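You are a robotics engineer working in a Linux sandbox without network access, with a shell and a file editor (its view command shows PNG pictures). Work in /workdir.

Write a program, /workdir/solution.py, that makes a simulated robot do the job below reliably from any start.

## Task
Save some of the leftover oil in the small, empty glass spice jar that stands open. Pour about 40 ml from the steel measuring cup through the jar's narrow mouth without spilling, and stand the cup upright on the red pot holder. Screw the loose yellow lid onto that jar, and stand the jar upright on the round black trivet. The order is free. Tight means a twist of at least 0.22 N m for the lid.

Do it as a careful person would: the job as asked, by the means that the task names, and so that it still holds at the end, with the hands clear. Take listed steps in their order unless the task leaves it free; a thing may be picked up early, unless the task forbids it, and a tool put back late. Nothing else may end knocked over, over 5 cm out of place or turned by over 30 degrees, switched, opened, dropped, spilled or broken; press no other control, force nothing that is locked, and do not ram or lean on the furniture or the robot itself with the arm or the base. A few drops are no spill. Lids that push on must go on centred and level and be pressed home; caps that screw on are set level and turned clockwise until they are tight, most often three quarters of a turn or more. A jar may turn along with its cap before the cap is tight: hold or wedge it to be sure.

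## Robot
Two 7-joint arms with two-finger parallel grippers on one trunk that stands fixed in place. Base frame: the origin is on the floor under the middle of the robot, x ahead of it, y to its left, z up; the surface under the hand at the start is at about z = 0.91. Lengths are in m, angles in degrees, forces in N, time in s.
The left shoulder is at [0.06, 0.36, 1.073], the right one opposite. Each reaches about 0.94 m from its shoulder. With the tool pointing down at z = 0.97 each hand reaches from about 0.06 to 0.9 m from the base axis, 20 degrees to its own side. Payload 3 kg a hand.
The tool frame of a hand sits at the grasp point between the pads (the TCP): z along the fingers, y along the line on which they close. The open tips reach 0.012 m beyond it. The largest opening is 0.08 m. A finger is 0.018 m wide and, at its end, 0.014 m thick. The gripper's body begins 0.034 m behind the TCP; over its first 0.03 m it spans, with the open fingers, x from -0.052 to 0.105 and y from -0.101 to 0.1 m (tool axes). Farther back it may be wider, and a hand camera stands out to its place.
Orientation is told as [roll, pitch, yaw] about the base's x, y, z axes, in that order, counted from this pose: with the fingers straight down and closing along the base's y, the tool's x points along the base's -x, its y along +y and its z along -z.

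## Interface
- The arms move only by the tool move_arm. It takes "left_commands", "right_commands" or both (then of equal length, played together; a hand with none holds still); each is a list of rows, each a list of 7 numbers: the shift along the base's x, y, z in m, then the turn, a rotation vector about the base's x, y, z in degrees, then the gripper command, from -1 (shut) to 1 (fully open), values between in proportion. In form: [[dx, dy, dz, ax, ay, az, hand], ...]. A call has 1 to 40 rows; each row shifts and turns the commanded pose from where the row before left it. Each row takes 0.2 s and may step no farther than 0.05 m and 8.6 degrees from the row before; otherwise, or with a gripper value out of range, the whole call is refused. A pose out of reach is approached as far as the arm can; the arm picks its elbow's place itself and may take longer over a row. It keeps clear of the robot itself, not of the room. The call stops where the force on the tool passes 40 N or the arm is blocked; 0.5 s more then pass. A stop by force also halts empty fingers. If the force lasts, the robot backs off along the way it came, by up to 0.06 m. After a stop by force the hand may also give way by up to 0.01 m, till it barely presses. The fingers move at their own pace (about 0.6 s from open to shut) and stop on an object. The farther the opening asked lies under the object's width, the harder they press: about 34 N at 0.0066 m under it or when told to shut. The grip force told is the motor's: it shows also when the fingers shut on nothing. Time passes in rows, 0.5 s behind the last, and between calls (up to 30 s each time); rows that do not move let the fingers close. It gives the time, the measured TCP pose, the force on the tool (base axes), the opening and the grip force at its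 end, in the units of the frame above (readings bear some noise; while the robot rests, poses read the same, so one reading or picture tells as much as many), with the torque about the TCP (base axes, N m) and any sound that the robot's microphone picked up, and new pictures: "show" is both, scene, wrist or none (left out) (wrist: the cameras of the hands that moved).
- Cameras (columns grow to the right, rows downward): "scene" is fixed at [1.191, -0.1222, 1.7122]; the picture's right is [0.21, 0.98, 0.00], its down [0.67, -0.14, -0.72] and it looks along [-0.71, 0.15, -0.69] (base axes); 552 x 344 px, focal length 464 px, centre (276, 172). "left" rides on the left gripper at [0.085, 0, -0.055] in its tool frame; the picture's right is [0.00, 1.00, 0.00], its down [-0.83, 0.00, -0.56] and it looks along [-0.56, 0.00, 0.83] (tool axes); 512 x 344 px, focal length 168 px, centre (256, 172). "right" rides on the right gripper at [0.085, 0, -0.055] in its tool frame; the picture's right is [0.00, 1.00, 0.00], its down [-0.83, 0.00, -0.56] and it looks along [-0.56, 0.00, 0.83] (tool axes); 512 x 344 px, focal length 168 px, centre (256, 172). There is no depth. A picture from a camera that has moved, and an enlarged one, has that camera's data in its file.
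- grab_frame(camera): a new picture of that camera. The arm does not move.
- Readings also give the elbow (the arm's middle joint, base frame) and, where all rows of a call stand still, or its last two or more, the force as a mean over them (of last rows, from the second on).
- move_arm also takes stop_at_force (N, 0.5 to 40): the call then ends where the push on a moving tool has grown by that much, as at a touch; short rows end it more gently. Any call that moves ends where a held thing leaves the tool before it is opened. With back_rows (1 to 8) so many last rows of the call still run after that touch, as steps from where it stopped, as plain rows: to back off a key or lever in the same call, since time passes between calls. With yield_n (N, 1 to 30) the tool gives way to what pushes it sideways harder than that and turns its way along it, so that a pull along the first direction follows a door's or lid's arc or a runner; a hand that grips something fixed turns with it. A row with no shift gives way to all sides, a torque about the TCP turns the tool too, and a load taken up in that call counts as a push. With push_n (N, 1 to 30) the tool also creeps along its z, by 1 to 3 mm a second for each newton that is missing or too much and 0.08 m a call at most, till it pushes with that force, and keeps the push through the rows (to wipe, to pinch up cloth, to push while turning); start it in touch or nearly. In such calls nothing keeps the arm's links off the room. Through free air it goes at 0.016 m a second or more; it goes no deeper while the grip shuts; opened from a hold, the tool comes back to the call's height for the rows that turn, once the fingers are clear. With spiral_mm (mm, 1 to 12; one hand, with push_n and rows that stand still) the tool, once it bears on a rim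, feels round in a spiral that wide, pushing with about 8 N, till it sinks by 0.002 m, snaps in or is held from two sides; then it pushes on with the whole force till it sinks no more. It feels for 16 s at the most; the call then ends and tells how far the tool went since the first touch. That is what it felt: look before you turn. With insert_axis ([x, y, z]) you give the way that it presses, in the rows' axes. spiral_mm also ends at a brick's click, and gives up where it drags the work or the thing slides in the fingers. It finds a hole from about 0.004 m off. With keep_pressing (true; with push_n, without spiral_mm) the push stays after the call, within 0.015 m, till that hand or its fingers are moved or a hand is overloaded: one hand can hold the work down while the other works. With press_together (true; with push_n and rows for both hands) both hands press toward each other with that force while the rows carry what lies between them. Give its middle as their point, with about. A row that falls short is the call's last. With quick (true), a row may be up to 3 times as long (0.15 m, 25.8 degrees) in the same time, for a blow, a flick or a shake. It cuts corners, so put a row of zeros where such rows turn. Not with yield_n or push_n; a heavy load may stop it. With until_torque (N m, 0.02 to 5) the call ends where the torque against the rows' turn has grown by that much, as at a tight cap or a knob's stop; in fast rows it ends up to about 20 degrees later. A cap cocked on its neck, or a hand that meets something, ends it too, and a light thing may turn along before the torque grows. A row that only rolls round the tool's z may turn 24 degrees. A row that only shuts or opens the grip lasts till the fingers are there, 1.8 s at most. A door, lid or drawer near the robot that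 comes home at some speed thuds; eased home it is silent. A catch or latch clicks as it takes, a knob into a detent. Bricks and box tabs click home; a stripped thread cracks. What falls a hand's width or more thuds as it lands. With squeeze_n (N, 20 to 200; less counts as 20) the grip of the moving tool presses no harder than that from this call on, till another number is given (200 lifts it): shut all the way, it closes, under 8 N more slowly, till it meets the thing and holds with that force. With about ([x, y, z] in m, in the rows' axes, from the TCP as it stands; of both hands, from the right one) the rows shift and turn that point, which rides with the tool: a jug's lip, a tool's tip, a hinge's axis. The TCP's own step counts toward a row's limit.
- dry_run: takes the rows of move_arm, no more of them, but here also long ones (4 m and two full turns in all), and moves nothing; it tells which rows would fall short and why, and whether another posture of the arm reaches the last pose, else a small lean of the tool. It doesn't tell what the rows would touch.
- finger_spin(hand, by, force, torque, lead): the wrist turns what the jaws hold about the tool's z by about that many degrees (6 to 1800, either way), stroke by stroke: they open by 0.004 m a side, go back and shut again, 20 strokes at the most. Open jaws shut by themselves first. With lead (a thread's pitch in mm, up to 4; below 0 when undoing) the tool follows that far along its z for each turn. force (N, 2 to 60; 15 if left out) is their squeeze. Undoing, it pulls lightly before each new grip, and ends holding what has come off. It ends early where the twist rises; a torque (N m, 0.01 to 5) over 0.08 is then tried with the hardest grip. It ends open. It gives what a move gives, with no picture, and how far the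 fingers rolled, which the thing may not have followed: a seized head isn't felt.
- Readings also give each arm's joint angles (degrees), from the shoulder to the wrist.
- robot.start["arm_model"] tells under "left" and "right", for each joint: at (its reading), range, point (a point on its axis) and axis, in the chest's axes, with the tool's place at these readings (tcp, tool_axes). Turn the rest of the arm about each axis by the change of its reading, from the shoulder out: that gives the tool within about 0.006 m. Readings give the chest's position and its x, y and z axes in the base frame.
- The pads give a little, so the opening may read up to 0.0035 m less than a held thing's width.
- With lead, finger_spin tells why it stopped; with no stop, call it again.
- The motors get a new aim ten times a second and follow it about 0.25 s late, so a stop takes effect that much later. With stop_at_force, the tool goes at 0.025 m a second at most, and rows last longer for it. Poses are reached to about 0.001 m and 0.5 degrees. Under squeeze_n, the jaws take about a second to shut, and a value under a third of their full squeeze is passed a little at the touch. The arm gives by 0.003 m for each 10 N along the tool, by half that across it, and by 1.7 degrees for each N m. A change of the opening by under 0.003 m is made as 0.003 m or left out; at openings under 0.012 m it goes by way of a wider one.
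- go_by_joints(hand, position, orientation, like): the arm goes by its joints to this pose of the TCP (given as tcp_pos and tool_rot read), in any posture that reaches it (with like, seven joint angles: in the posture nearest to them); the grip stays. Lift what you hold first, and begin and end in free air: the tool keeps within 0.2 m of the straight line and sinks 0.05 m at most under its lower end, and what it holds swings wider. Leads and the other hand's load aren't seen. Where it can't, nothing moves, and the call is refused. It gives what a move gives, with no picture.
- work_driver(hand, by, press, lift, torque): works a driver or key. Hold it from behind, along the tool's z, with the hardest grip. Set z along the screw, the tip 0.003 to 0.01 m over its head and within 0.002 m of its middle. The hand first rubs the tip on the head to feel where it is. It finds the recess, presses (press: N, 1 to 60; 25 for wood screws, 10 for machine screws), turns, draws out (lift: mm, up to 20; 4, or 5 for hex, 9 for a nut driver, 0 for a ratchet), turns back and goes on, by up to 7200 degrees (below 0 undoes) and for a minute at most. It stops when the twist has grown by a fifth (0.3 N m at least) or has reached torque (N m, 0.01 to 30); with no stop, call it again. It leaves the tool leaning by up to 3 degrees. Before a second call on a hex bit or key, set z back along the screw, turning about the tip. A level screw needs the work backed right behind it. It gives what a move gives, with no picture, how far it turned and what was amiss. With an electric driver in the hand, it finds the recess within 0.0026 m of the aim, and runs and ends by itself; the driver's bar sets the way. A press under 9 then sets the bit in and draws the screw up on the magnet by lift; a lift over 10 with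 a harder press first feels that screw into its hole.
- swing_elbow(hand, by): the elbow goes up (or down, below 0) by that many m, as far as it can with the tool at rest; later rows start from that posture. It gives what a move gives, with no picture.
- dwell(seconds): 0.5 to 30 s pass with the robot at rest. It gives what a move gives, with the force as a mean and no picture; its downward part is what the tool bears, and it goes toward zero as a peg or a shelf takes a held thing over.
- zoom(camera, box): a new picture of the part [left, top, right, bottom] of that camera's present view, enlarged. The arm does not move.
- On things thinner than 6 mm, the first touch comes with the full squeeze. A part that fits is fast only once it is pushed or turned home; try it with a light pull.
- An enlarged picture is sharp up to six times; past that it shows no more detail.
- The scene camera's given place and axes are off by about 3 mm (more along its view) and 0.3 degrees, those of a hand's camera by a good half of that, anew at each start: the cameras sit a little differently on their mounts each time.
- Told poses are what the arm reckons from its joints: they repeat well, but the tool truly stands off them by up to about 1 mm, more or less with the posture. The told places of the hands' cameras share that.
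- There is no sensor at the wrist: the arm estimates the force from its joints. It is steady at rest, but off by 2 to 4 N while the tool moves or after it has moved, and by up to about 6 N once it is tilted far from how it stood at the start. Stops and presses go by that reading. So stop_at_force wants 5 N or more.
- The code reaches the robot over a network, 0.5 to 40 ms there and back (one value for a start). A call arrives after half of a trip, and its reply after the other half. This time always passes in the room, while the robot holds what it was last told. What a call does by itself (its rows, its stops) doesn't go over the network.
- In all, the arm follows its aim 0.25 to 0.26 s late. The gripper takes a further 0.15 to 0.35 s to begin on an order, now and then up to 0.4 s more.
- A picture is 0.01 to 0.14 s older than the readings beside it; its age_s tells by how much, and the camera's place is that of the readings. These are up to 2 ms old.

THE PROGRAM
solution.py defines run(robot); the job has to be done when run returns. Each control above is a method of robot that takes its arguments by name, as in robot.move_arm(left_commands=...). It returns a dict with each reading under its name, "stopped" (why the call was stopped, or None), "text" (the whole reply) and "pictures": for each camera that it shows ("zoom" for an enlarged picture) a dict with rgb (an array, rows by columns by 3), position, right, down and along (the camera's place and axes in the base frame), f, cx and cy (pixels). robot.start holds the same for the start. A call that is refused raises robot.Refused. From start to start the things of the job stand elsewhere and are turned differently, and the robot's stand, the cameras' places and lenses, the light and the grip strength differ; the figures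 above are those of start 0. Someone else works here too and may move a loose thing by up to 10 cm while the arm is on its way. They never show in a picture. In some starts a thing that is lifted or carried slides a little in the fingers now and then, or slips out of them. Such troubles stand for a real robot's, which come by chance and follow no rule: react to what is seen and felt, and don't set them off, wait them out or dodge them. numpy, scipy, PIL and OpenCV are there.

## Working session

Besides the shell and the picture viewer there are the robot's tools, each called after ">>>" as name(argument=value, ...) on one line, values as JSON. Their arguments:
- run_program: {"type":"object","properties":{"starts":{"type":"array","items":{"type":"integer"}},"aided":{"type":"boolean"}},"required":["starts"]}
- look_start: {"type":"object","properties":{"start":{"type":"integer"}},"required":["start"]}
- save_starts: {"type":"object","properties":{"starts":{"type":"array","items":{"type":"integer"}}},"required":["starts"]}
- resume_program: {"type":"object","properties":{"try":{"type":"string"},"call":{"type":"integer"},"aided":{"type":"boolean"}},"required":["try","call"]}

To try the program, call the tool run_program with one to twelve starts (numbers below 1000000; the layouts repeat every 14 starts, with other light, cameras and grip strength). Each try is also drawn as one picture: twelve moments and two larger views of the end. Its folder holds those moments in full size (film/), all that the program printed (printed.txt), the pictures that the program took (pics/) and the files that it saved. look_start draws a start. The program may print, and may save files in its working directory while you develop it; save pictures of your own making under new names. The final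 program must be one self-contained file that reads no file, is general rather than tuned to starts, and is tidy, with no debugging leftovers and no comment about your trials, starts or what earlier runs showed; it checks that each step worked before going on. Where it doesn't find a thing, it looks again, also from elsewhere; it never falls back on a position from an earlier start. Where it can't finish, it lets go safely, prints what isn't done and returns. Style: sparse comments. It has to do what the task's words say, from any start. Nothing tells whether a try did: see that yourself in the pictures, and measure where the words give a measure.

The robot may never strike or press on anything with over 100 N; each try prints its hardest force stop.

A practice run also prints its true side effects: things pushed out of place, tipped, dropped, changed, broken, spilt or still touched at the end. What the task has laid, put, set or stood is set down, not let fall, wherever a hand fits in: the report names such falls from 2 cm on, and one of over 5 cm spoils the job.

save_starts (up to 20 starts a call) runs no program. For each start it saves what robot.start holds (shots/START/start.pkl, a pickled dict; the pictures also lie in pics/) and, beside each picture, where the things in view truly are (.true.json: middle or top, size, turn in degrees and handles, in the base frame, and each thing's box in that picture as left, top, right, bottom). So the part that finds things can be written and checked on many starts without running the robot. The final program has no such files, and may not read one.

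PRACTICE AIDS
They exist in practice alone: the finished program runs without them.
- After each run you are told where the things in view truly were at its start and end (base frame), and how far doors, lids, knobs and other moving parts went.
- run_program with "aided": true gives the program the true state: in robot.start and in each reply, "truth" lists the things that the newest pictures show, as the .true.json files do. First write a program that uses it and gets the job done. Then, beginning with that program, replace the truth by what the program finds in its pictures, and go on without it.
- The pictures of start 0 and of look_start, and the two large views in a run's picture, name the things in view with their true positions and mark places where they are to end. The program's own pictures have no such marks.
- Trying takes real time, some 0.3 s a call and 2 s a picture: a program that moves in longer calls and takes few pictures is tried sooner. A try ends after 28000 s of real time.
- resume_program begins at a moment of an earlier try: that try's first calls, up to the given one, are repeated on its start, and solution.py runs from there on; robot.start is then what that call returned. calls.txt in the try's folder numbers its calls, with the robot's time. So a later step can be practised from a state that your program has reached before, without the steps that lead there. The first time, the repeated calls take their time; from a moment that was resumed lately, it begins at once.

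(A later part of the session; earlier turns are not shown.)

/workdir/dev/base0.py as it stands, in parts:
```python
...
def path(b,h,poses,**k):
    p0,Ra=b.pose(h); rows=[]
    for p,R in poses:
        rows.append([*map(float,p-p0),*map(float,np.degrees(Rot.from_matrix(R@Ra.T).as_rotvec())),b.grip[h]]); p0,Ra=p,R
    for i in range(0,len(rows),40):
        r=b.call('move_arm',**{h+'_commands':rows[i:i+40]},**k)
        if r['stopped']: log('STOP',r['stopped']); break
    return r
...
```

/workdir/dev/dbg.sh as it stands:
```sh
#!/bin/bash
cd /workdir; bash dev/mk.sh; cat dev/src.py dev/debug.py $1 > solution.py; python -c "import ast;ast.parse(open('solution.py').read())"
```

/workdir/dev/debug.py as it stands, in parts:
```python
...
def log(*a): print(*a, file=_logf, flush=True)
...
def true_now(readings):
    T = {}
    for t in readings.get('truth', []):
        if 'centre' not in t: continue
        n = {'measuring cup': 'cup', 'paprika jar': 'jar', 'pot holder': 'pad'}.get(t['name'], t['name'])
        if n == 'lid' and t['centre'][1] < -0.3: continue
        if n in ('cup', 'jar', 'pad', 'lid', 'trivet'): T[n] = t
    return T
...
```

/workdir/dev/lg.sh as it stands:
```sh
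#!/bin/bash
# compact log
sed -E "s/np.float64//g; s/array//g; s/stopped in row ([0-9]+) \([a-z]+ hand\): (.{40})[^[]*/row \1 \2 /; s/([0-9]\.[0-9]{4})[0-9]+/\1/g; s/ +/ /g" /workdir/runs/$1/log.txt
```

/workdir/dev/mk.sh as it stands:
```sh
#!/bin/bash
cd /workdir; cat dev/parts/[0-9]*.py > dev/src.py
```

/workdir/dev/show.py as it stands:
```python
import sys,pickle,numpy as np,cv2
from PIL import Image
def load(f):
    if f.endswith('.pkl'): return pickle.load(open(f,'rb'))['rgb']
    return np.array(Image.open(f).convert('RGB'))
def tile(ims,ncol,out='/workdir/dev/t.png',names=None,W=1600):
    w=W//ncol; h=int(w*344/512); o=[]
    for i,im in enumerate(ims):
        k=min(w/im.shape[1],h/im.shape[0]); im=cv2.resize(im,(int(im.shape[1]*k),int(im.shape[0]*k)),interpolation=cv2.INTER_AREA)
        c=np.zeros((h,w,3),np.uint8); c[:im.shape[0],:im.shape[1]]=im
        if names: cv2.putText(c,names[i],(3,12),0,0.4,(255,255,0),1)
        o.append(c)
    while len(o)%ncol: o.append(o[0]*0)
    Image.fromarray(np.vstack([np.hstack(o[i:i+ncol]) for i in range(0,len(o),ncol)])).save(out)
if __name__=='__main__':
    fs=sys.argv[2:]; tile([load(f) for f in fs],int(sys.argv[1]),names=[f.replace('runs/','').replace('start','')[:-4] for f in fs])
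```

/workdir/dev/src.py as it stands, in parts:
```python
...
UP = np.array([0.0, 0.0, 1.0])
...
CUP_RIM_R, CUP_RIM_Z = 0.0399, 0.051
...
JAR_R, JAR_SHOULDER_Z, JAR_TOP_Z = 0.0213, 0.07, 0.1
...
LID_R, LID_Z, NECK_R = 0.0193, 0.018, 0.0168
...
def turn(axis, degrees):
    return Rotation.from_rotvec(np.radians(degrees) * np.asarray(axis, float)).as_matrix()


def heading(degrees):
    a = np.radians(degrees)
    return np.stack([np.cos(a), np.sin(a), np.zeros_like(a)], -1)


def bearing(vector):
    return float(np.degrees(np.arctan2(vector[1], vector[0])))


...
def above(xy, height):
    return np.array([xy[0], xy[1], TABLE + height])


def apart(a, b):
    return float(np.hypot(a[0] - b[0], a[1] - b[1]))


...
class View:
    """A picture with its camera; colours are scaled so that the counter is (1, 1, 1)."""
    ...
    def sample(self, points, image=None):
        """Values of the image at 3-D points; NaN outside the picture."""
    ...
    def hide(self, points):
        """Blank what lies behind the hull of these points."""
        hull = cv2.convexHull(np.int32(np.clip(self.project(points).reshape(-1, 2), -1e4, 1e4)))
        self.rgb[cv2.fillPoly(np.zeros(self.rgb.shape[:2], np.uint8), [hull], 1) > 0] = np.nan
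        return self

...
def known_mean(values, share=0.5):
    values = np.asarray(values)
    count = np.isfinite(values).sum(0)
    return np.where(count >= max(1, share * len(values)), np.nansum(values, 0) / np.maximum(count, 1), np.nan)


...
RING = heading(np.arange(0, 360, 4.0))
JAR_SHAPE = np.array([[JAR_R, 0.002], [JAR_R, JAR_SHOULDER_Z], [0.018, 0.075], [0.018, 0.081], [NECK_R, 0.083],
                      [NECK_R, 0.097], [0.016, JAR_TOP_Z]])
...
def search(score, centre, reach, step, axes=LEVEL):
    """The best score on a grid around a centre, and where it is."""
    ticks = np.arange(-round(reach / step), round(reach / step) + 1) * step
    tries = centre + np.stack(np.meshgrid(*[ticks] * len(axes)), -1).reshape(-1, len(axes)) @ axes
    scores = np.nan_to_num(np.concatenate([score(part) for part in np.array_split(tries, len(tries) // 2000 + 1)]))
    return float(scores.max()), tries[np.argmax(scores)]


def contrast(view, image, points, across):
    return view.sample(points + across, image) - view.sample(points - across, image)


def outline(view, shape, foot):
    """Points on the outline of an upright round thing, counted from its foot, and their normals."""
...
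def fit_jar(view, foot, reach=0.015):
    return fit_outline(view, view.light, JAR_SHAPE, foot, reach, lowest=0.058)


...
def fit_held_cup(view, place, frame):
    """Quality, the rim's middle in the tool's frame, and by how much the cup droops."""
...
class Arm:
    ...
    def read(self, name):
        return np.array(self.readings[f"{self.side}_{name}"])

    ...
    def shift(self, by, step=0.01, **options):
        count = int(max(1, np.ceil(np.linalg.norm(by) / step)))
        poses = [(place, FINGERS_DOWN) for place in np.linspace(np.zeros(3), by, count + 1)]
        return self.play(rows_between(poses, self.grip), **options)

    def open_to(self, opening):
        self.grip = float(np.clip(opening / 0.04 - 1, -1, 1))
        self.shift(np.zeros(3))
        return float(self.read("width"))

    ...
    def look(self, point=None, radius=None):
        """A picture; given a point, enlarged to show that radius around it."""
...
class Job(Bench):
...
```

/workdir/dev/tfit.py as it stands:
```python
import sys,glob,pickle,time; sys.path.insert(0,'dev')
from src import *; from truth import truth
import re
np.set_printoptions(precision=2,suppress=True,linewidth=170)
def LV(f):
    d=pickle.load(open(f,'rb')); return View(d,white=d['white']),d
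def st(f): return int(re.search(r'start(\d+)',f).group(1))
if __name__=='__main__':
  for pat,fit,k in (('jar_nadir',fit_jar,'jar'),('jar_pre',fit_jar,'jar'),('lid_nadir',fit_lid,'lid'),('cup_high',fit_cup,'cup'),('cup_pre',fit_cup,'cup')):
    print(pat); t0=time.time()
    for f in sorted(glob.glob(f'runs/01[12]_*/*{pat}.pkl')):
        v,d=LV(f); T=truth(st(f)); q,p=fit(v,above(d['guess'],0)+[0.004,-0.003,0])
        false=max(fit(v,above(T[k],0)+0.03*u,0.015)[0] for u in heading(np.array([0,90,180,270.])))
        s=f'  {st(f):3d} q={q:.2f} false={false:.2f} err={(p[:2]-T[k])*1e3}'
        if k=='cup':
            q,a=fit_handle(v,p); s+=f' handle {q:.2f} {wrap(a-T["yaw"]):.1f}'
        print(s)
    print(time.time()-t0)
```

```bash
cd /workdir; cat dev/ov.py | head -40; cat > dev/tjar2.py <<'EOF'
import sys,glob,pickle; sys.path.insert(0,'dev')
from src import *
import src
np.set_printoptions(precision=4,suppress=True,linewidth=200)
def LV(f):
    d=pickle.load(open(f,'rb')); return View(d,d['position'],d['white'] if np.ndim(d['white']) else (160,)*3),d
def cases():
    out=[]
    for f in sorted(glob.glob('runs/02[3-9]_*/*.pkl')+glob.glob('runs/019_*/*.pkl')+glob.glob('runs/0[3-9]*/*.pkl')):
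        if not any(k in f for k in ('set_lid_on','see_held_cup','take_jar','l_inspect')): continue
        v,d=LV(f); T=d['truth']
        if 'jar' not in T or T['jar']['centre'][2]>0.965: continue
        foot=above(T['jar']['centre'],0)
        if 'set_lid_on' in f:
            v.hide(d['place']-0.0145*UP+(LID_R+0.002)*RING+np.array([-0.001,LID_Z])[:,None,None]*UP); kind='lid'
        elif 'see_held_cup' in f:
            if d['frame'][2,2]>-0.86: 
                q,rim,droop=fit_held_cup(v,d['place'],d['frame'])
                axes=d['frame']@turn([0,-1,0],droop); v.hide(d['place']+d['frame']@rim+(CUP_RIM_R+0.002)*RING@axes.T); kind='pour'
            else: continue
        elif 'take_jar' in f: kind='take'
        else:
            if d['point'] is None or abs(d['point'][2]-0.99)>0.002 or apart(d['point'],foot)>0.02: continue
            kind='nadir'
        out.append((f,kind,v,foot))
    return out
if __name__=='__main__':
    C=cases(); pickle.dump(C,open('/tmp/jarcases.pkl','wb')); print(len(C),{k:sum(c[1]==k for c in C) for k in ('lid','pour','take','nadir')})
EOF
bash dev/mk.sh; time python dev/tjar2.py; python dev/show.py 4 $(for s in 1 2 4 5 6 7 8 9 11 12 13; do ls runs/023_start$s/*set_lid_on.pkl | head -1; done) runs/019_start3/*set_lid_on.pkl; grep -h -A1 "look left set_lid_on" runs/023_*/log.txt | grep fit_jar | cut -c1-60 | tr -s ' ' | tr '\n' ' '
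```

```text
import sys; sys.path.insert(0,'dev')
from tfit import *; from show import tile
def draw(im,v,P,col=(255,0,0),k=1):
    for u in v.project(P).reshape(-1,2):
        if np.isfinite(u).all() and abs(u).max()<5000: cv2.circle(im,(int((u[0]*k-.5)*16),int((u[1]*k-.5)*16)),16,col,-1,cv2.LINE_AA,4)
def big(d,k=2): return cv2.resize(d['rgb'],None,fx=k,fy=k,interpolation=cv2.INTER_CUBIC)
if __name__=='__main__':
    ims=[]
    for f in ['runs/011_start2/004_jar_pre.pkl','runs/012_start14/004_jar_pre.pkl','runs/012_start1/004_jar_pre.pkl','runs/012_start22/004_jar_pre.pkl']:
        v,d=LV(f); q,p=fit_jar(v,above(d['guess'],0)); im=big(d); draw(im,v,p+outline(v,JAR_SHAPE,p)[0],k=2); draw(im,v,p+0.014*RING[::3]+0.1*UP,(0,255,0),k=2); ims.append(im)
    tile(ims,2)
297 {'lid': 17, 'pour': 187, 'take': 20, 'nadir': 73}
 fit_jar [] -> (0.3852610844437794, array([0.6368, 0.14  fit_jar [] -> (0.38584388481391657, array([0.6364, 0.1  fit_jar [] -> (0.3609292225171161, array([0.6363, 0.14  fit_jar [] -> (0.37579612321751094, array([0.6354, 0.1  fit_jar [] -> (0.4193696490788864, array([0.651 , 0.16  fit_jar [] -> (0.6442739046536959, array([0.7112, 0.09  fit_jar [] -> (0.8235169687578755, array([0.7097, 0.08  fit_jar [] -> (0.6675668196244673, array([0.6299, 0.00  fit_jar [] -> (0.7501900082542783, array([ 0.4382, -0.  fit_jar [] -> (0.8581120275682018, array([0.5689, 0.06  fit_jar [] -> (0.6784392595291138, array([0.7095, 0.09  fit_jar [] -> (0.6179867699032738, array([0.6901, 0.14  fit_jar [] -> (0.8241406144766972, array([ 0.6984, -0.  fit_jar [] -> (0.8000108003616333, array([0.5633, 0.04  fit_jar [] -> (0.7572435321229877, array([0.5985, 0.00 
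real	0m20.381s
user	0m15.894s
sys	0m5.382s
```

View /workdir/dev/t.png

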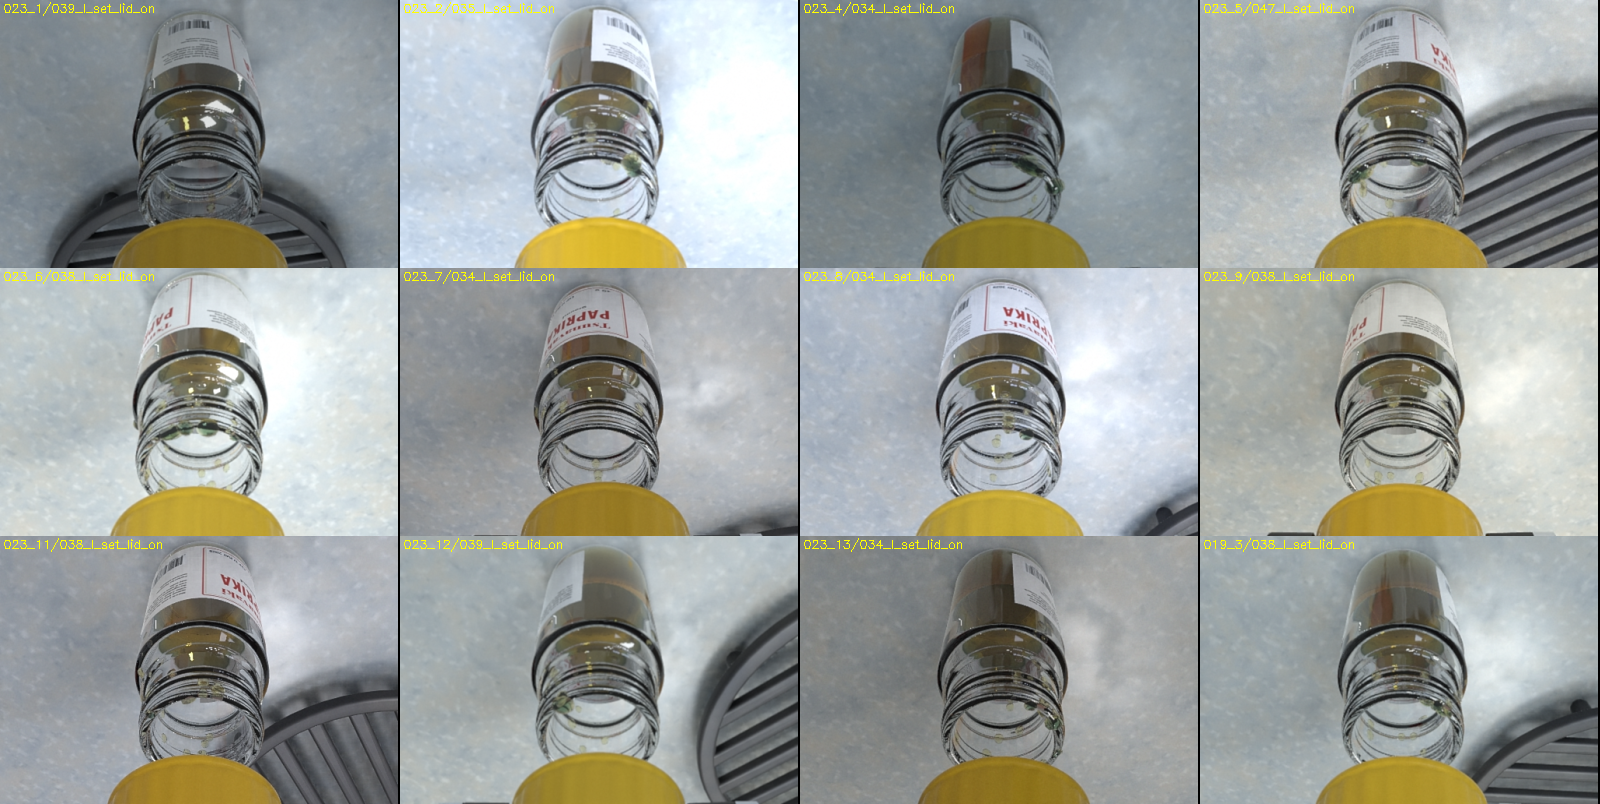

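```bash
cd /workdir; cat > dev/tjar3.py <<'EOF'
import sys,pickle; sys.path.insert(0,'dev')
from src import *
from PIL import Image
C=pickle.load(open('/tmp/jarcases.pkl','rb'))
rows=[]
for kind in ('lid','pour','take'):
    acc=[]
    for f,k,v,foot in C:
        if k!=kind: continue
        q,ft=fit_jar(v,foot,0.002)
        b=bearing(v.position-foot)
        ang=np.arange(-180,180,1.0); zs=np.arange(0.105,0.055,-0.0002)
        rs=np.interp(zs,JAR_SHAPE[:,1],JAR_SHAPE[:,0])
        P=ft+rs[:,None,None]*heading(b+ang)[None]+zs[:,None,None]*UP
        im=v.sample(P,v.light); acc.append(im-np.nanmedian(im))
    rows.append(np.nanmean(acc,0))
im=np.hstack(rows); Image.fromarray(np.uint8(np.clip(np.nan_to_num(im)*110+160,0,255))).resize((im.shape[1]*3//2,im.shape[0]*3)).save('dev/t.png')
for r in rows:
    prof=r[:,130:230].mean(1); i=np.argsort(prof)[:8]; print(np.round(zs[i],4),np.round(prof[i],2))
EOF
python dev/tjar3.py 2>&1 | grep -v Warn
```

```text
  rows.append(np.nanmean(acc,0))
[0.0712 0.0714 0.071  0.0716 0.0708 0.0718 0.0706 0.072 ] [-0.88 -0.87 -0.82 -0.81 -0.7  -0.69 -0.58 -0.53]
[0.0714 0.0712 0.0716 0.0718 0.071  0.072  0.0708 0.0722] [-1.18 -1.18 -1.17 -1.15 -1.15 -1.1  -1.07 -0.99]
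[0.0712 0.0714 0.071  0.0716 0.0708 0.0718 0.0706 0.0704] [-1.19 -1.18 -1.14 -1.11 -1.06 -1.   -0.98 -0.87]
```

View /workdir/dev/t.png

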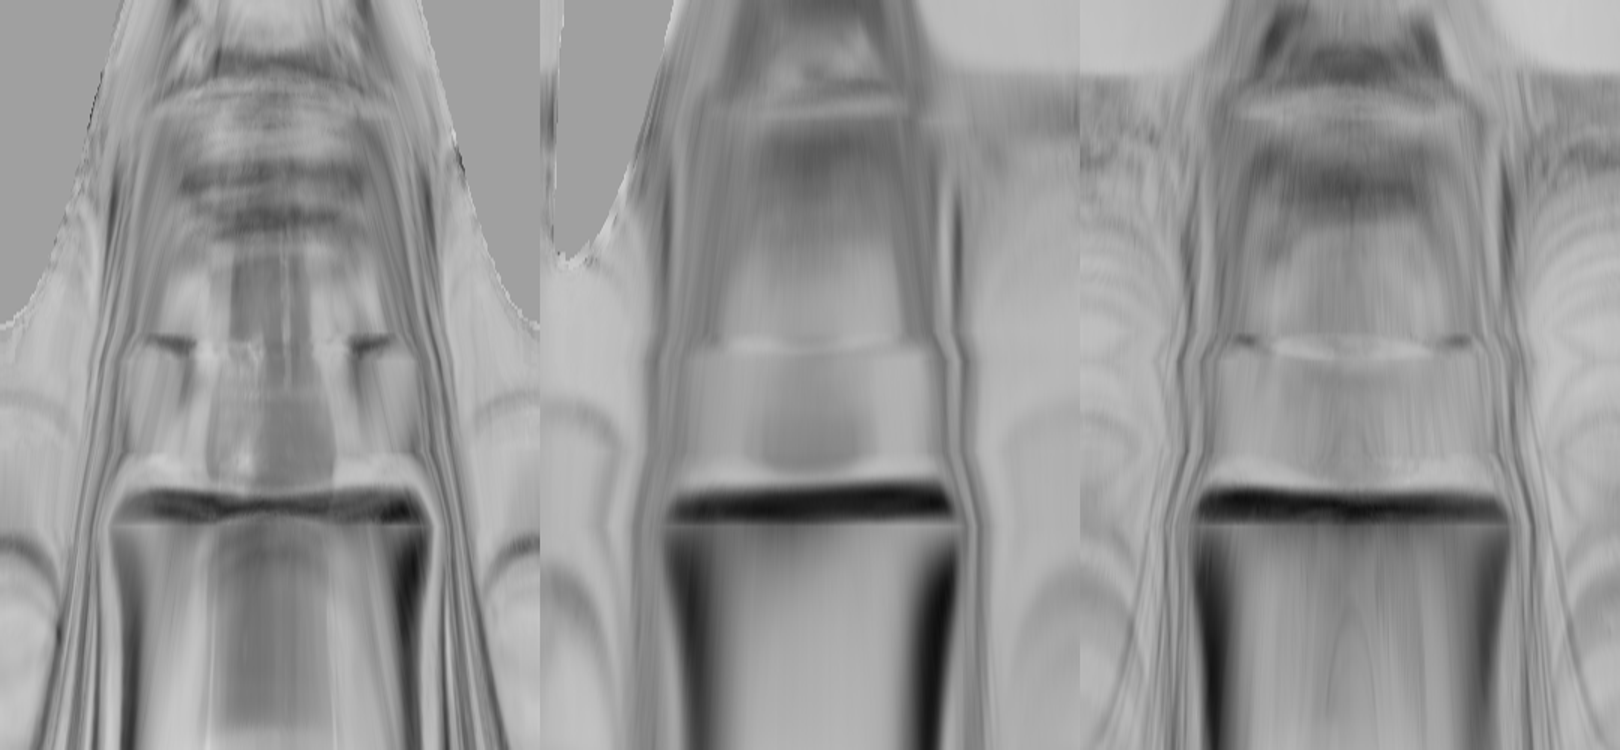

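```bash
cd /workdir; cat > dev/tjar4.py <<'EOF'
import sys,pickle,warnings; sys.path.insert(0,'dev'); warnings.simplefilter('ignore')
from src import *
np.set_printoptions(precision=2,suppress=True,linewidth=200)
C=pickle.load(open('/tmp/jarcases.pkl','rb'))
def fit2(view, foot, reach=0.015):
    image=view.light
    for reach, step, width in ((reach, 1e-3, 1e-3), (2e-3, 4e-4, 7e-4), (6e-4, 1e-4, 5e-4)):
        offsets, normals = outline(view, JAR_SHAPE, foot)
        offsets, normals = offsets[offsets[:, 2] >= 0.058], normals[offsets[:, 2] >= 0.058]
        near = RING[RING @ (view.position - foot) > 0]
        down = 0.55*near-0.83*UP
        o2 = np.r_[JAR_R*near+0.07*UP, 0.0197*near+0.0724*UP]; n2=np.r_[down,-near]
        def score(feet):
            return sum(known_mean(np.tanh(4 * contrast(view, image, feet[:, None] + o, width*n).T), 0.4) for o,n in ((offsets,normals),(o2,n2)))/2
        quality, foot = search(score, foot, reach, step)
    return quality, foot
rng=np.random.default_rng(0)
for kind in ('lid','pour','take','nadir'):
    sel=[c for c in C if c[1]==kind][::(3 if kind in('pour','nadir') else 1)]
    for name,fn in (('old',fit_jar),('new',fit2)):
        rng=np.random.default_rng(0); Q=[];E=[];F=[]
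        for f,k,v,foot in sel:
            q,ft=fn(v,foot+np.r_[rng.uniform(-.008,.008,2),0]); Q.append(q); E.append((ft-foot)[:2]*1e3)
            for i in range(3):
                F.append(fn(v,foot+rng.uniform(0.025,0.08)*heading(rng.uniform(0,360)))[0])
        E=np.array(E); print(kind,name,len(sel),'q',np.percentile(Q,[0,5,50,100]),'err',np.percentile(np.hypot(*E.T),[50,90,100]),'false',np.percentile(F,[50,90,98,100]))
EOF
time python dev/tjar4.py
```

```text
lid old 17 q [0.38 0.38 0.7  0.87] err [0.95 1.7  2.56] false [0.09 0.24 0.44 0.54]
lid new 17 q [0.54 0.54 0.71 0.85] err [0.86 1.42 1.48] false [0.02 0.16 0.22 0.24]
pour old 63 q [0.5  0.72 0.86 0.96] err [0.52 1.02 1.93] false [0.05 0.22 0.32 0.42]
pour new 63 q [0.73 0.86 0.92 0.97] err [0.44 1.05 1.51] false [0.03 0.17 0.28 0.38]
take old 20 q [0.59 0.61 0.81 0.9 ] err [0.67 1.13 1.36] false [0.09 0.16 0.24 0.27]
take new 20 q [0.66 0.67 0.9  0.94] err [0.51 0.93 1.02] false [0.07 0.11 0.27 0.29]
nadir old 25 q [0.96 0.96 1.   1.  ] err [0.77 1.29 1.5 ] false [0.05 0.12 0.19 0.27]
nadir new 25 q [0.92 0.93 0.99 1.  ] err [0.65 1.27 1.6 ] false [0.07 0.1  0.15 0.17]
real	0m24.638s
user	0m21.496s
sys	0m3.492s
```

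```bash
cd /workdir; python - <<'EOF'
import sys,glob,pickle; sys.path.insert(0,'dev')
import numpy as np
from show import tile
ims=[];names=[]
for s in (4,6,13,7):
    fs=sorted(glob.glob(f'runs/023_start{s}/*r_see_held_cup.pkl'))
    fs=[f for f in fs if pickle.load(open(f,'rb'))['frame'][2,2]>-0.76]
    for f in [fs[0],fs[1],fs[2],fs[4],fs[-1]]:
        d=pickle.load(open(f,'rb')); ims.append(d['rgb'][70:230,20:258]); names.append(f[9:-20]+' %.0f'%np.degrees(np.arccos(-d['frame'][2,2])))
tile(ims,5,names=names,W=1900)
EOF
```

```text
(no output)
```

View /workdir/dev/t.png

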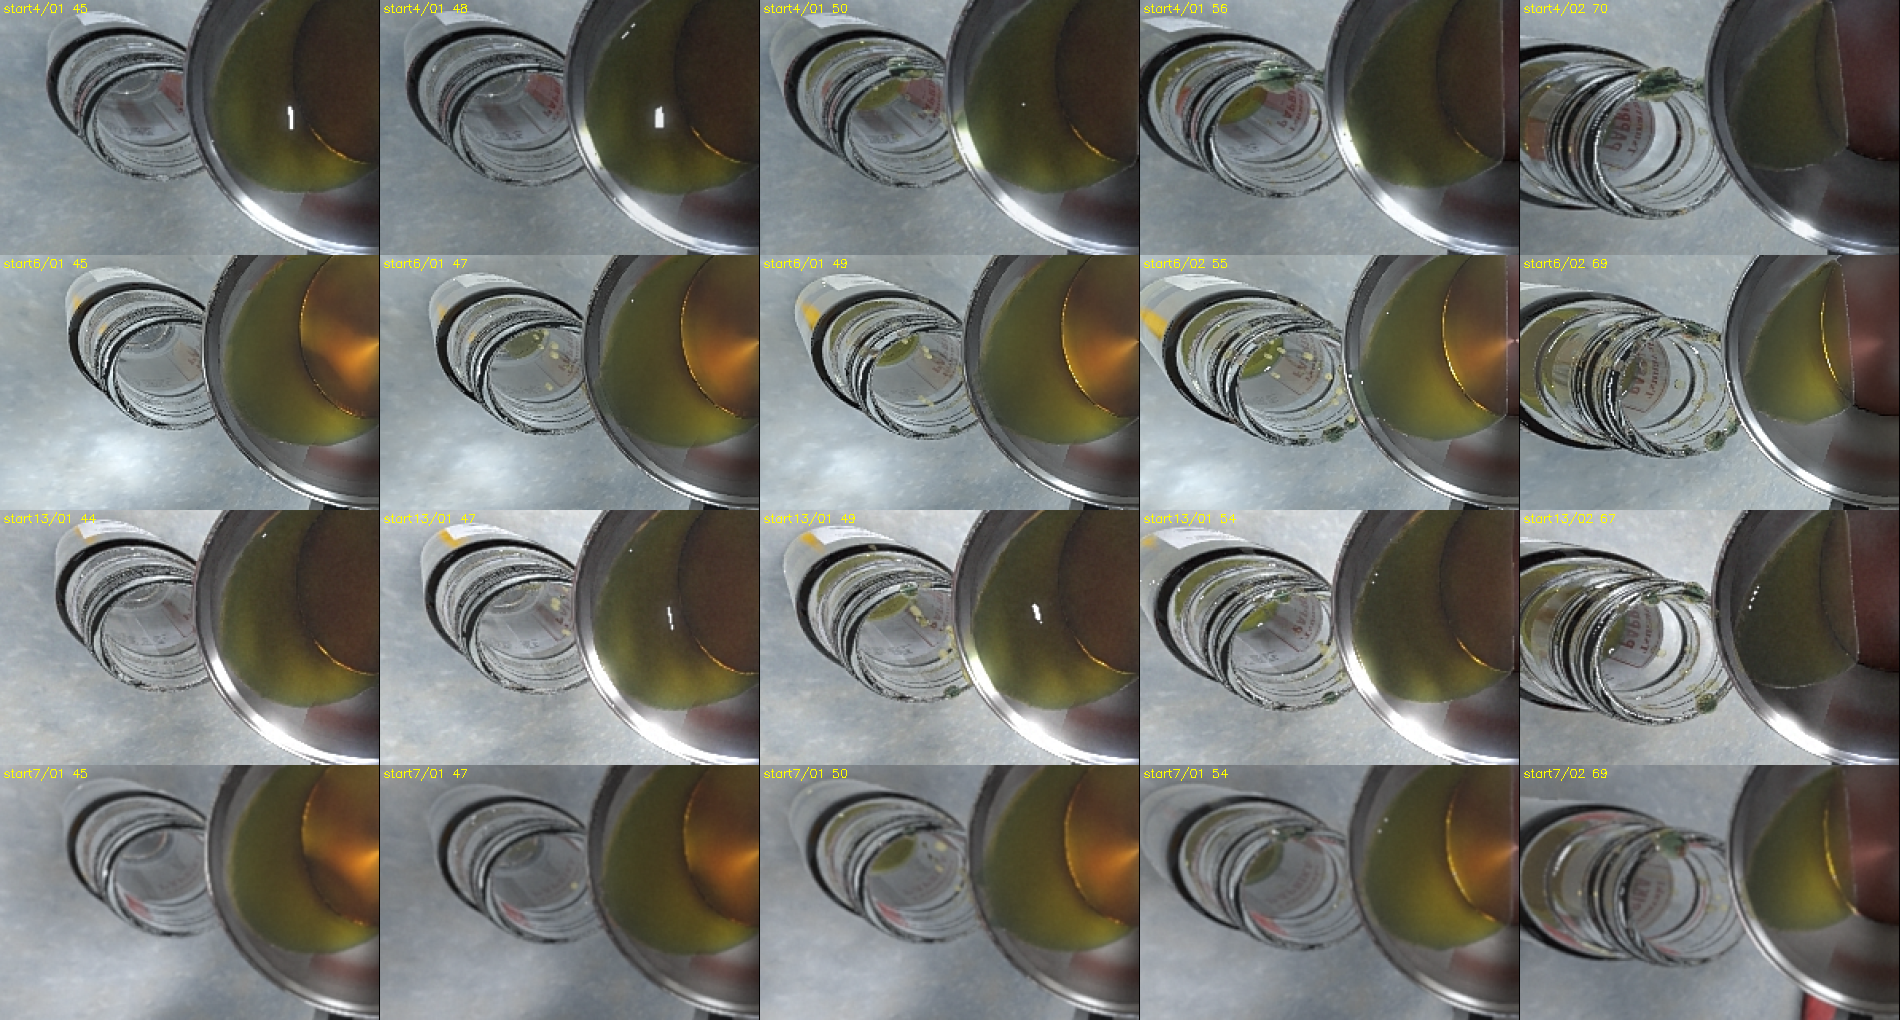

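```bash
cd /workdir; python - <<'EOF'
import sys,glob,pickle; sys.path.insert(0,'dev')
import numpy as np
from show import tile
ims=[];names=[]
for r in sorted(glob.glob('runs/023_*')+glob.glob('runs/019_*')+glob.glob('runs/015_*')+['runs/024_start12']):
    fs=sorted(glob.glob(f'{r}/*r_see_held_cup.pkl'))
    fs=[f for f in fs if pickle.load(open(f,'rb'))['frame'][2,2]>-0.5]
    if not fs: continue
    d=pickle.load(open(fs[-1],'rb')); ims.append(d['rgb'][90:210,10:188]); names.append(r[5:]+' %.0f yaw %.0f'%(np.degrees(np.arccos(-d['frame'][2,2])),d['yaw']))
tile(ims,4,names=names,W=1700)
EOF
```

```text
(no output)
```

View /workdir/dev/t.png

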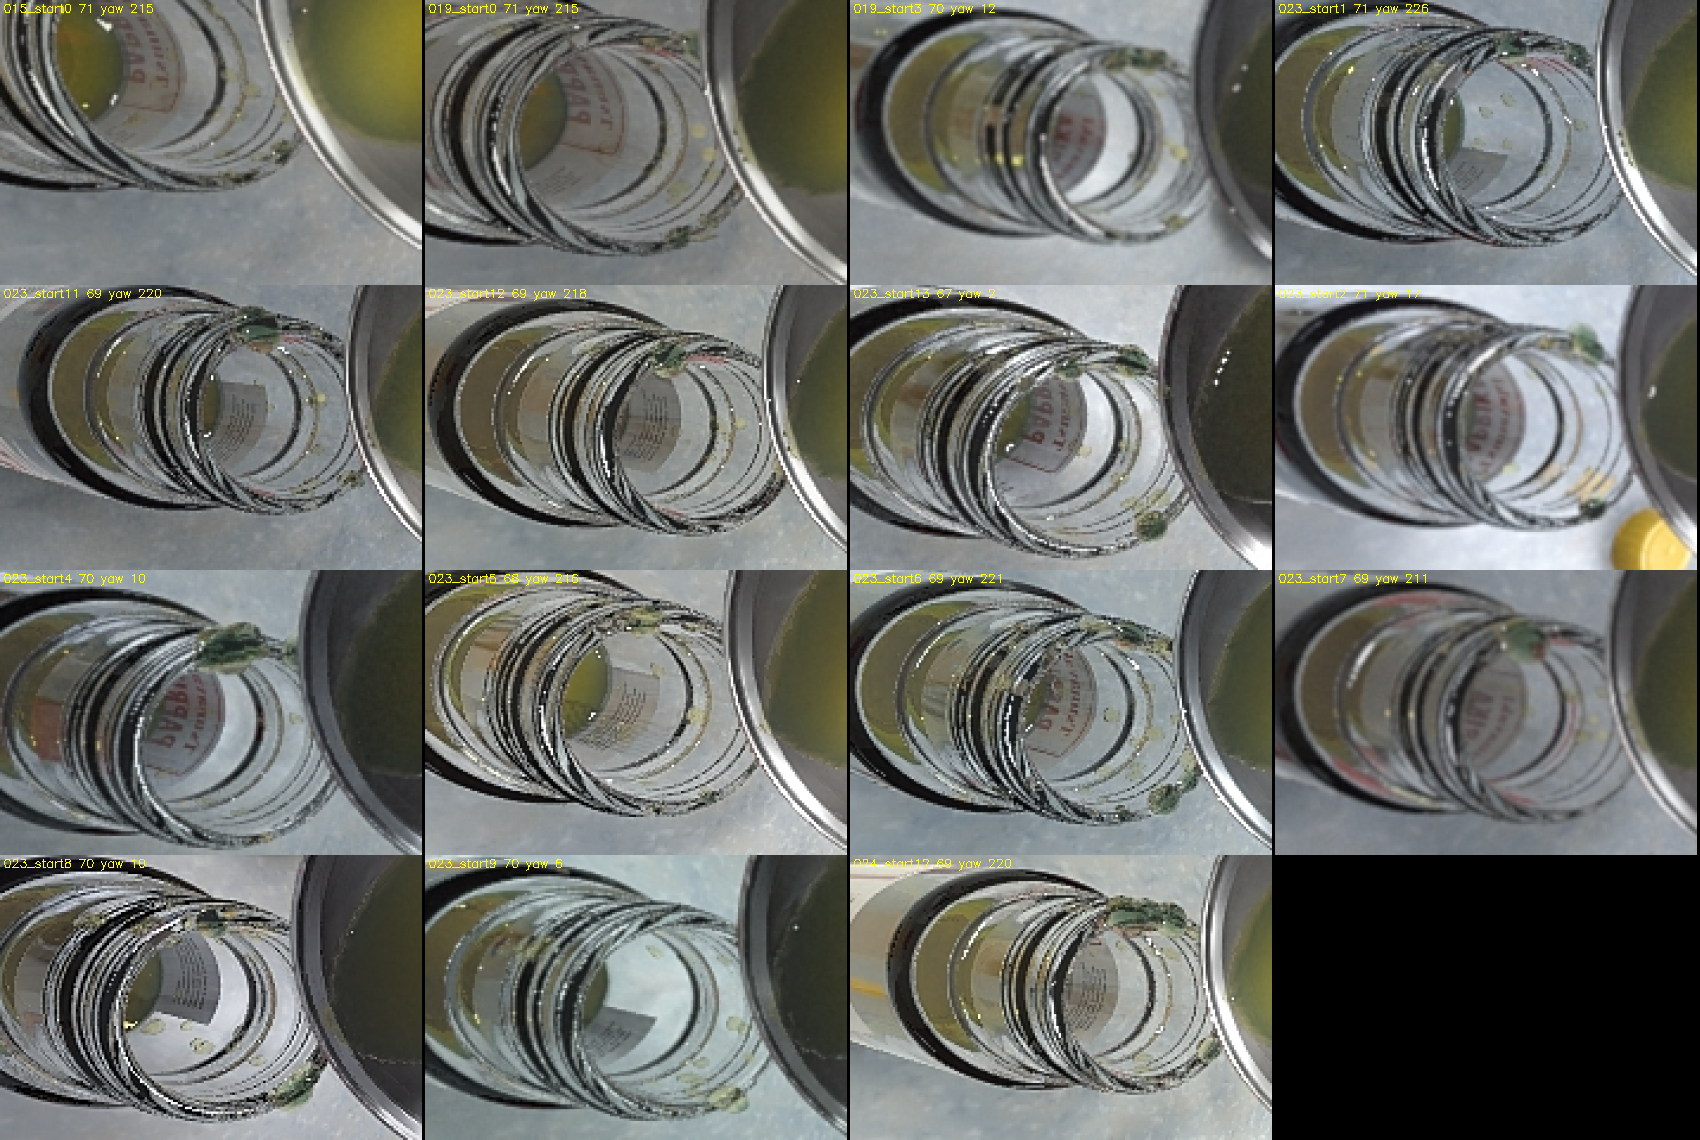

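```bash
cd /workdir; for s in 2 4 8; do echo == $s; bash dev/lg.sh 023_start$s | grep -A40 ">> stand_jar" | grep -E "candidates|look|lower|<< " | sed -E "s/\{'cup[^]]*\], /{/" | cut -c1-220; done; python dev/show.py 3 $(ls runs/023_start2/*.pkl | tail -5 | head -3) $(ls runs/023_start4/*.pkl | tail -5 | head -3)
```

```text
== 2
[037] t=355 look left inspect at [0.695 0.2029 1.1698] yaw -85 {'jar': [0.695, 0.199, 1.12, 18.0, 1], 'lid': [0.695, 0.2, 1.164, 166.0, 1]}
 candidates ['trivet'] -> [(0.5124, ([0.705 , 0.2075])), (0.1855, ([0.755, 0.23 ])), (0.1254, ([0.6575, 0.2375]))]
<< find [0.705 0.2075 0.91 ]
[038] t=360 look left stand_jar at [0.7042 0.207 1.0593] yaw -85 {'jar': [0.704, 0.204, 1.009, 18.0, 0], 'lid': [0.705, 0.204, 1.053, 166.0, 0]}
 candidates ['trivet'] -> [(0.5646, ([0.7025, 0.205 ])), (0.1584, ([0.7625, 0.285 ])), (0.1396, ([0.82 , 0.205]))]
[039] t=361 look left see_held_lid at [0.7042 0.207 1.0593] yaw -85 {'jar': [0.704, 0.204, 1.009, 18.0, 0], 'lid': [0.705, 0.204, 1.053, 166.0, 0]}
<< see_held_lid [-0.0033 0. 0.0155]
 . left lower [1.0245] {'force': 5} at [0.7042 0.2068 1.0282] yaw -85.1 w 0.0382 g 37.4 F [ 0.4 -0.1 -0.1] Tz -0.04 -0.18 t=363
[040] t=368 look left inspect at [0.705 0.2076 1.1692] yaw -85 {'jar': [0.725, 0.206, 0.978, 17.0, 0], 'lid': [0.725, 0.206, 1.022, 164.0, 0]}
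 candidates ['trivet'] -> [(0.4873, ([0.705 , 0.2075])), (0.1480, ([0.7275, 0.2775])), (0.1405, ([0.6175, 0.1675]))]
<< find [0.705 0.2075 0.91 ]
[041] t=372 look left inspect at [0.6204 0.197 1.1846] yaw -173 {'jar': [0.725, 0.206, 0.978, 17.0, 0], 'lid': [0.725, 0.206, 1.022, 164.0, 0]}
[042] t=374 look left inspect at [0.639 0.1957 1.1838] yaw -173 {'jar': [0.725, 0.206, 0.978, 17.0, 0], 'lid': [0.725, 0.206, 1.022, 164.0, 0]}
<< find [0.7244 0.2059 1.014 ]
== 4
[036] t=343 look left inspect at [0.5575 0.343 1.17 ] yaw -67 {'jar': [0.558, 0.343, 1.12, -11.0, 1], 'lid': [0.558, 0.342, 1.164, 54.0, 1]}
 candidates ['trivet'] -> [(0.5102, ([0.565 , 0.3475])), (0.1699, ([0.54 , 0.3925])), (0.1138, ([0.5975, 0.4075]))]
<< find [0.565 0.3475 0.91 ]
[037] t=347 look left stand_jar at [0.566 0.3476 1.0582] yaw -67 {'jar': [0.567, 0.348, 1.008, -11.0, 1], 'lid': [0.567, 0.347, 1.053, 54.0, 1]}
 candidates ['trivet'] -> [(0.5747, ([0.5625, 0.3475])), (0.1379, ([0.6675, 0.395 ])), (0.1373, ([0.51 , 0.425]))]
[038] t=348 look left see_held_lid at [0.566 0.3476 1.0582] yaw -67 {'jar': [0.567, 0.348, 1.008, -11.0, 1], 'lid': [0.567, 0.347, 1.053, 54.0, 1]}
<< see_held_lid [-0.0009 -0. 0.0159]
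 . left lower [1.0249] {'force': 5} at [0.5662 0.3476 1.0278] yaw -67.0 w 0.0382 g 33.4 F [-0.9 0. 1.2] Tz -0.06 -0.04 t=351
[039] t=356 look left inspect at [0.565 0.3477 1.1697] yaw -67 {'jar': [0.585, 0.355, 0.978, -11.0, 0], 'lid': [0.585, 0.355, 1.022, 54.0, 0]}
 candidates ['trivet'] -> [(0.4868, ([0.5625, 0.3475])), (0.1638, ([0.52 , 0.3925])), (0.1263, ([0.565, 0.43 ]))]
<< find [0.5625 0.3475 0.91 ]
[040] t=358 look left inspect at [0.5998 0.2693 1.1839] yaw -67 {'jar': [0.585, 0.355, 0.978, -11.0, 0], 'lid': [0.585, 0.355, 1.022, 54.0, 0]}
[041] t=360 look left inspect at [0.6157 0.2767 1.1839] yaw -67 {'jar': [0.585, 0.355, 0.978, -11.0, 0], 'lid': [0.585, 0.355, 1.022, 54.0, 0]}
<< find [0.5838 0.3547 1.014 ]
== 8
[036] t=336 look left inspect at [0.6206 0.2705 1.1701] yaw -91 {'jar': [0.621, 0.268, 1.12, 71.0, 0], 'lid': [0.621, 0.268, 1.165, 82.0, 0]}
 candidates ['trivet'] -> [(0.5076, ([0.6225, 0.275 ])), (0.1478, ([0.665, 0.305])), (0.1064, ([0.7225, 0.2625]))]
<< find [0.6225 0.275 0.91 ]
[037] t=340 look left stand_jar at [0.6227 0.2746 1.0583] yaw -91 {'jar': [0.623, 0.273, 1.008, 71.0, 0], 'lid': [0.623, 0.272, 1.052, 82.0, 0]}
 candidates ['trivet'] -> [(0.5735, ([0.625, 0.275])), (0.1602, ([0.7075, 0.3275])), (0.1508, ([0.74 , 0.2575]))]
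[038] t=341 look left see_held_lid at [0.6227 0.2746 1.0582] yaw -91 {'jar': [0.623, 0.273, 1.008, 71.0, 0], 'lid': [0.623, 0.272, 1.052, 82.0, 0]}
<< see_held_lid [-0.0023 0.0001 0.0158]
 . left lower [1.0248] {'force': 5} at [0.6233 0.2752 1.0283] yaw -91.0 w 0.0384 g 21.6 F [0.5 0.5 0. ] Tz 0.07 -0.04 t=344
[039] t=349 look left inspect at [0.6225 0.2749 1.1701] yaw -91 {'jar': [0.624, 0.274, 0.978, 71.0, 0], 'lid': [0.624, 0.274, 1.022, 82.0, 0]}
 candidates ['trivet'] -> [(0.4898, ([0.6225, 0.275 ])), (0.1257, ([0.61 , 0.3425])), (0.1215, ([0.665, 0.345]))]
<< find [0.6225 0.275 0.91 ]
[040] t=351 look left inspect at [0.6218 0.1898 1.184 ] yaw -91 {'jar': [0.624, 0.274, 0.978, 71.0, 0], 'lid': [0.624, 0.274, 1.022, 82.0, 0]}
<< find [0.6228 0.2742 1.014 ]
```

View /workdir/dev/t.png

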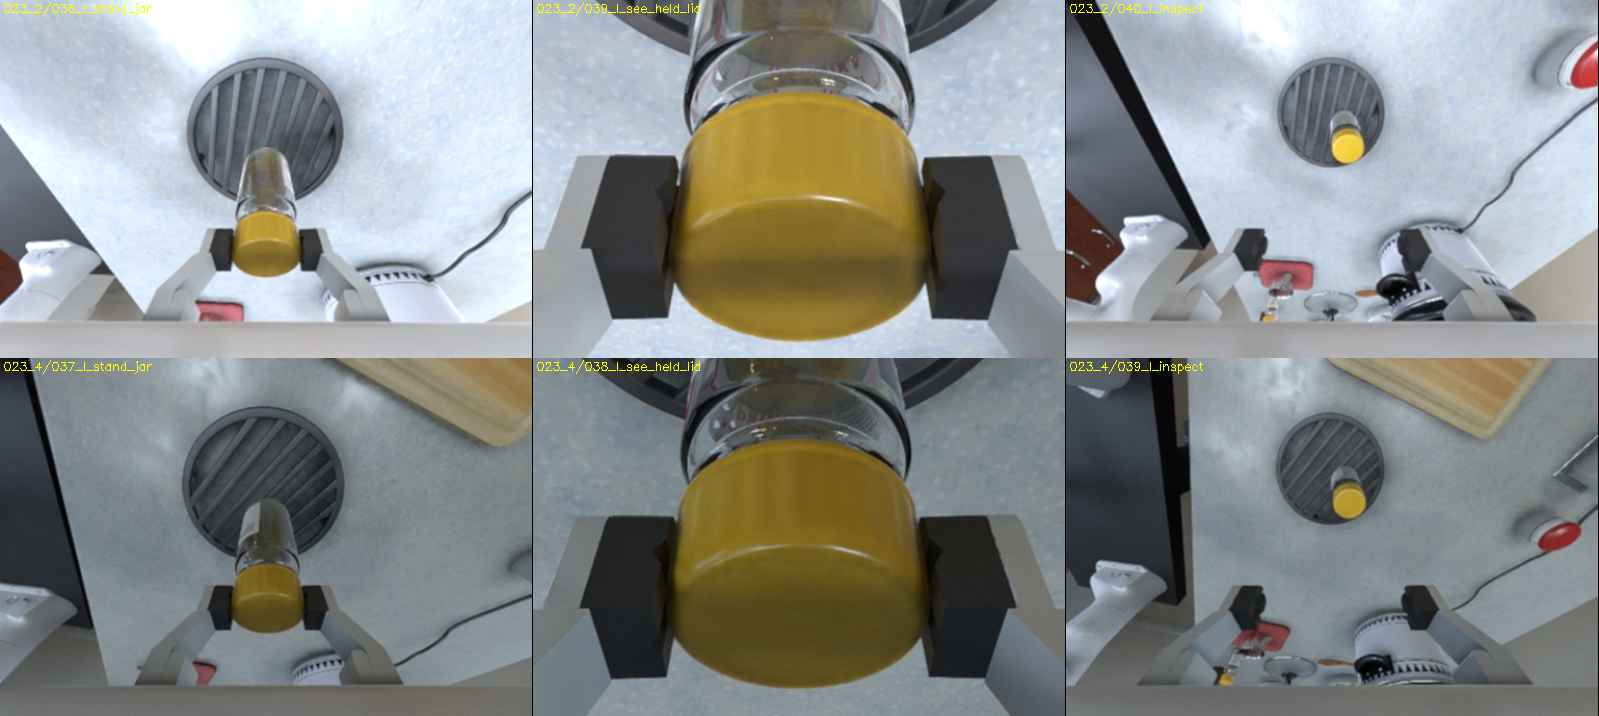

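```bash
cd /workdir; tail -22 runs/023_start2/calls.txt | tr '\n' ';'; cat > dev/p_rel.py <<'EOF'

def run(robot):
    job = Job(robot); L = job.left; L.grip = -1
    def state(tag):
        v = L.look(L.place - 0.01 * UP, 0.07); T = true_now(L.readings)
        log(tag, L.place, 'w', L.read('width'), 'F', L.read('contact_force'), 'T', L.read('torque'), {k: T[k]['centre'] + [T[k]['tilt']] for k in T})
    state('start')
    for w in (0.044, 0.055, 0.08):
        L.open_to(w); state(w)
    for i in range(3):
        L.shift(0.008 * UP); state('up')
EOF
bash dev/dbg.sh dev/p_rel.py
```

```text
182 355.3 s grab_frame;183 357.5 s move_arm;184 358.4 s move_arm;185 359.5 s dwell;186 359.5 s grab_frame;187 360.6 s dwell;188 360.6 s zoom;189 362.8 s move_arm;190 364.4 s move_arm;191 365.9 s move_arm;192 367.1 s move_arm;193 368.1 s dwell;194 368.1 s grab_frame;195 371.3 s move_arm;196 372.4 s dwell;197 372.4 s zoom;198 373.1 s move_arm;199 374.2 s dwell;200 374.2 s zoom;201 375.0 s move_arm;202 375.7 s move_arm;203 379.2 s move_arm;
```

>>> resume_program(try="023_start2", call=189, aided=true)

```text
start 2: the program crashed; ended at 364 s after 1 calls; force stops 0; side effects: spice jar/cap is still touched; picture: runs/026_start2/film.png
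truly, at the start (base frame, m): measuring cup middle [0.684, -0.072, 0.936], turned -105.0 degrees; paprika jar middle [0.439, -0.032, 0.96], turned 164.0 degrees; pot holder middle [0.58, -0.34, 0.916], turned 90.0 degrees; trivet top [0.703, 0.206, 0.928], turned -98.0 degrees; lid middle [0.54, -0.48, 1.004], turned 90.0 degrees; lid middle [0.52, 0.07, 0.919], turned 90.0 degrees; oregano jar middle [0.54, -0.48, 0.96], turned 90.0 degrees; trivet middle [0.703, 0.206, 0.919], turned -98.0 degrees
truly, at the end (base frame, m): measuring cup middle [0.598, -0.292, 0.947], turned 75.0 degrees; paprika jar middle [0.705, 0.204, 0.978], turned 18.0 degrees; pot holder middle [0.58, -0.34, 0.916], turned 90.0 degrees; trivet top [0.703, 0.206, 0.928], turned -98.0 degrees; lid middle [0.705, 0.204, 1.023], turned 166.0 degrees; trivet middle [0.703, 0.206, 0.919], turned -98.0 degrees; kitchen timer's dial middle [1.035, 0.32, 0.958], turned to 0.0 degrees (shut 0.0, open 355.0); lid middle [0.54, -0.48, 1.004], turned 90.0 degrees; kitchen timer middle [1.035, 0.32, 0.927], turned 90.0 degrees; bamboo chopping board middle [0.671, 0.573, 0.915], turned 93.0 degrees; pepper mill middle [0.48, -0.7, 1.0], turned 90.0 degrees; oregano jar middle [0.54, -0.48, 0.96], turned 90.0 degrees; slow cooker cord middle [1.099, 0.235, 0.924]; salt shaker middle [0.53, -0.62, 0.954], turned 90.0 degrees
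truly, parts that move: heat dial turns from 0 (shut) to 180 (open) degrees: 0 at the start, 0 to 0 on the way, 0 at the end; kitchen timer's dial turns from 0 (shut) to 355 (open) degrees: 0 at the start, 0 to 0 on the way, 0 at the end
Traceback (most recent call last):
  File "solution.py", line 1216, in run
    state('start')
    ~~~~~^^^^^^^^^
  File "solution.py", line 1214, in state
    v = L.look(L.place - 0.01 * UP, 0.07); T = true_now(L.readings)
  File "solution.py", line 1164, in _look_kept
    v = _look(self, point, radius); _ARM[self.side] = self
  File "solution.py", line 615, in look
    lens = self.robot.start["pictures"][self.side]
           ~~~~~~~~~~~~~~~~~~~~~~~~~~~~^^^^^^^^^^^
KeyError: 'left'
```

```bash
cd /workdir; bash dev/lg.sh 026_start2 | grep -v "^\[" | cut -c1-260; python dev/show.py 3 $(ls runs/026_start2/*.pkl | head -6)
```

```text
ls: cannot access 'runs/026_start2/*.pkl': No such file or directory
Traceback (most recent call last):
  File "/workdir/dev/show.py", line 16, in <module>
    fs=sys.argv[2:]; tile([load(f) for f in fs],int(sys.argv[1]),names=[f.replace('runs/','').replace('start','')[:-4] for f in fs])
                     ~~~~^^^^^^^^^^^^^^^^^^^^^^^^^^^^^^^^^^^^^^^^^^^^^^^^^^^^^^^^^^^^^^^^^^^^^^^^^^^^^^^^^^^^^^^^^^^^^^^^^^^^^^^^^^^
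  File "/workdir/dev/show.py", line 14, in tile
    Image.fromarray(np.vstack([np.hstack(o[i:i+ncol]) for i in range(0,len(o),ncol)])).save(out)
                    ~~~~~~~~~^^^^^^^^^^^^^^^^^^^^^^^^^^^^^^^^^^^^^^^^^^^^^^^^^^^^^^^^
ValueError: need at least one array to concatenate
```

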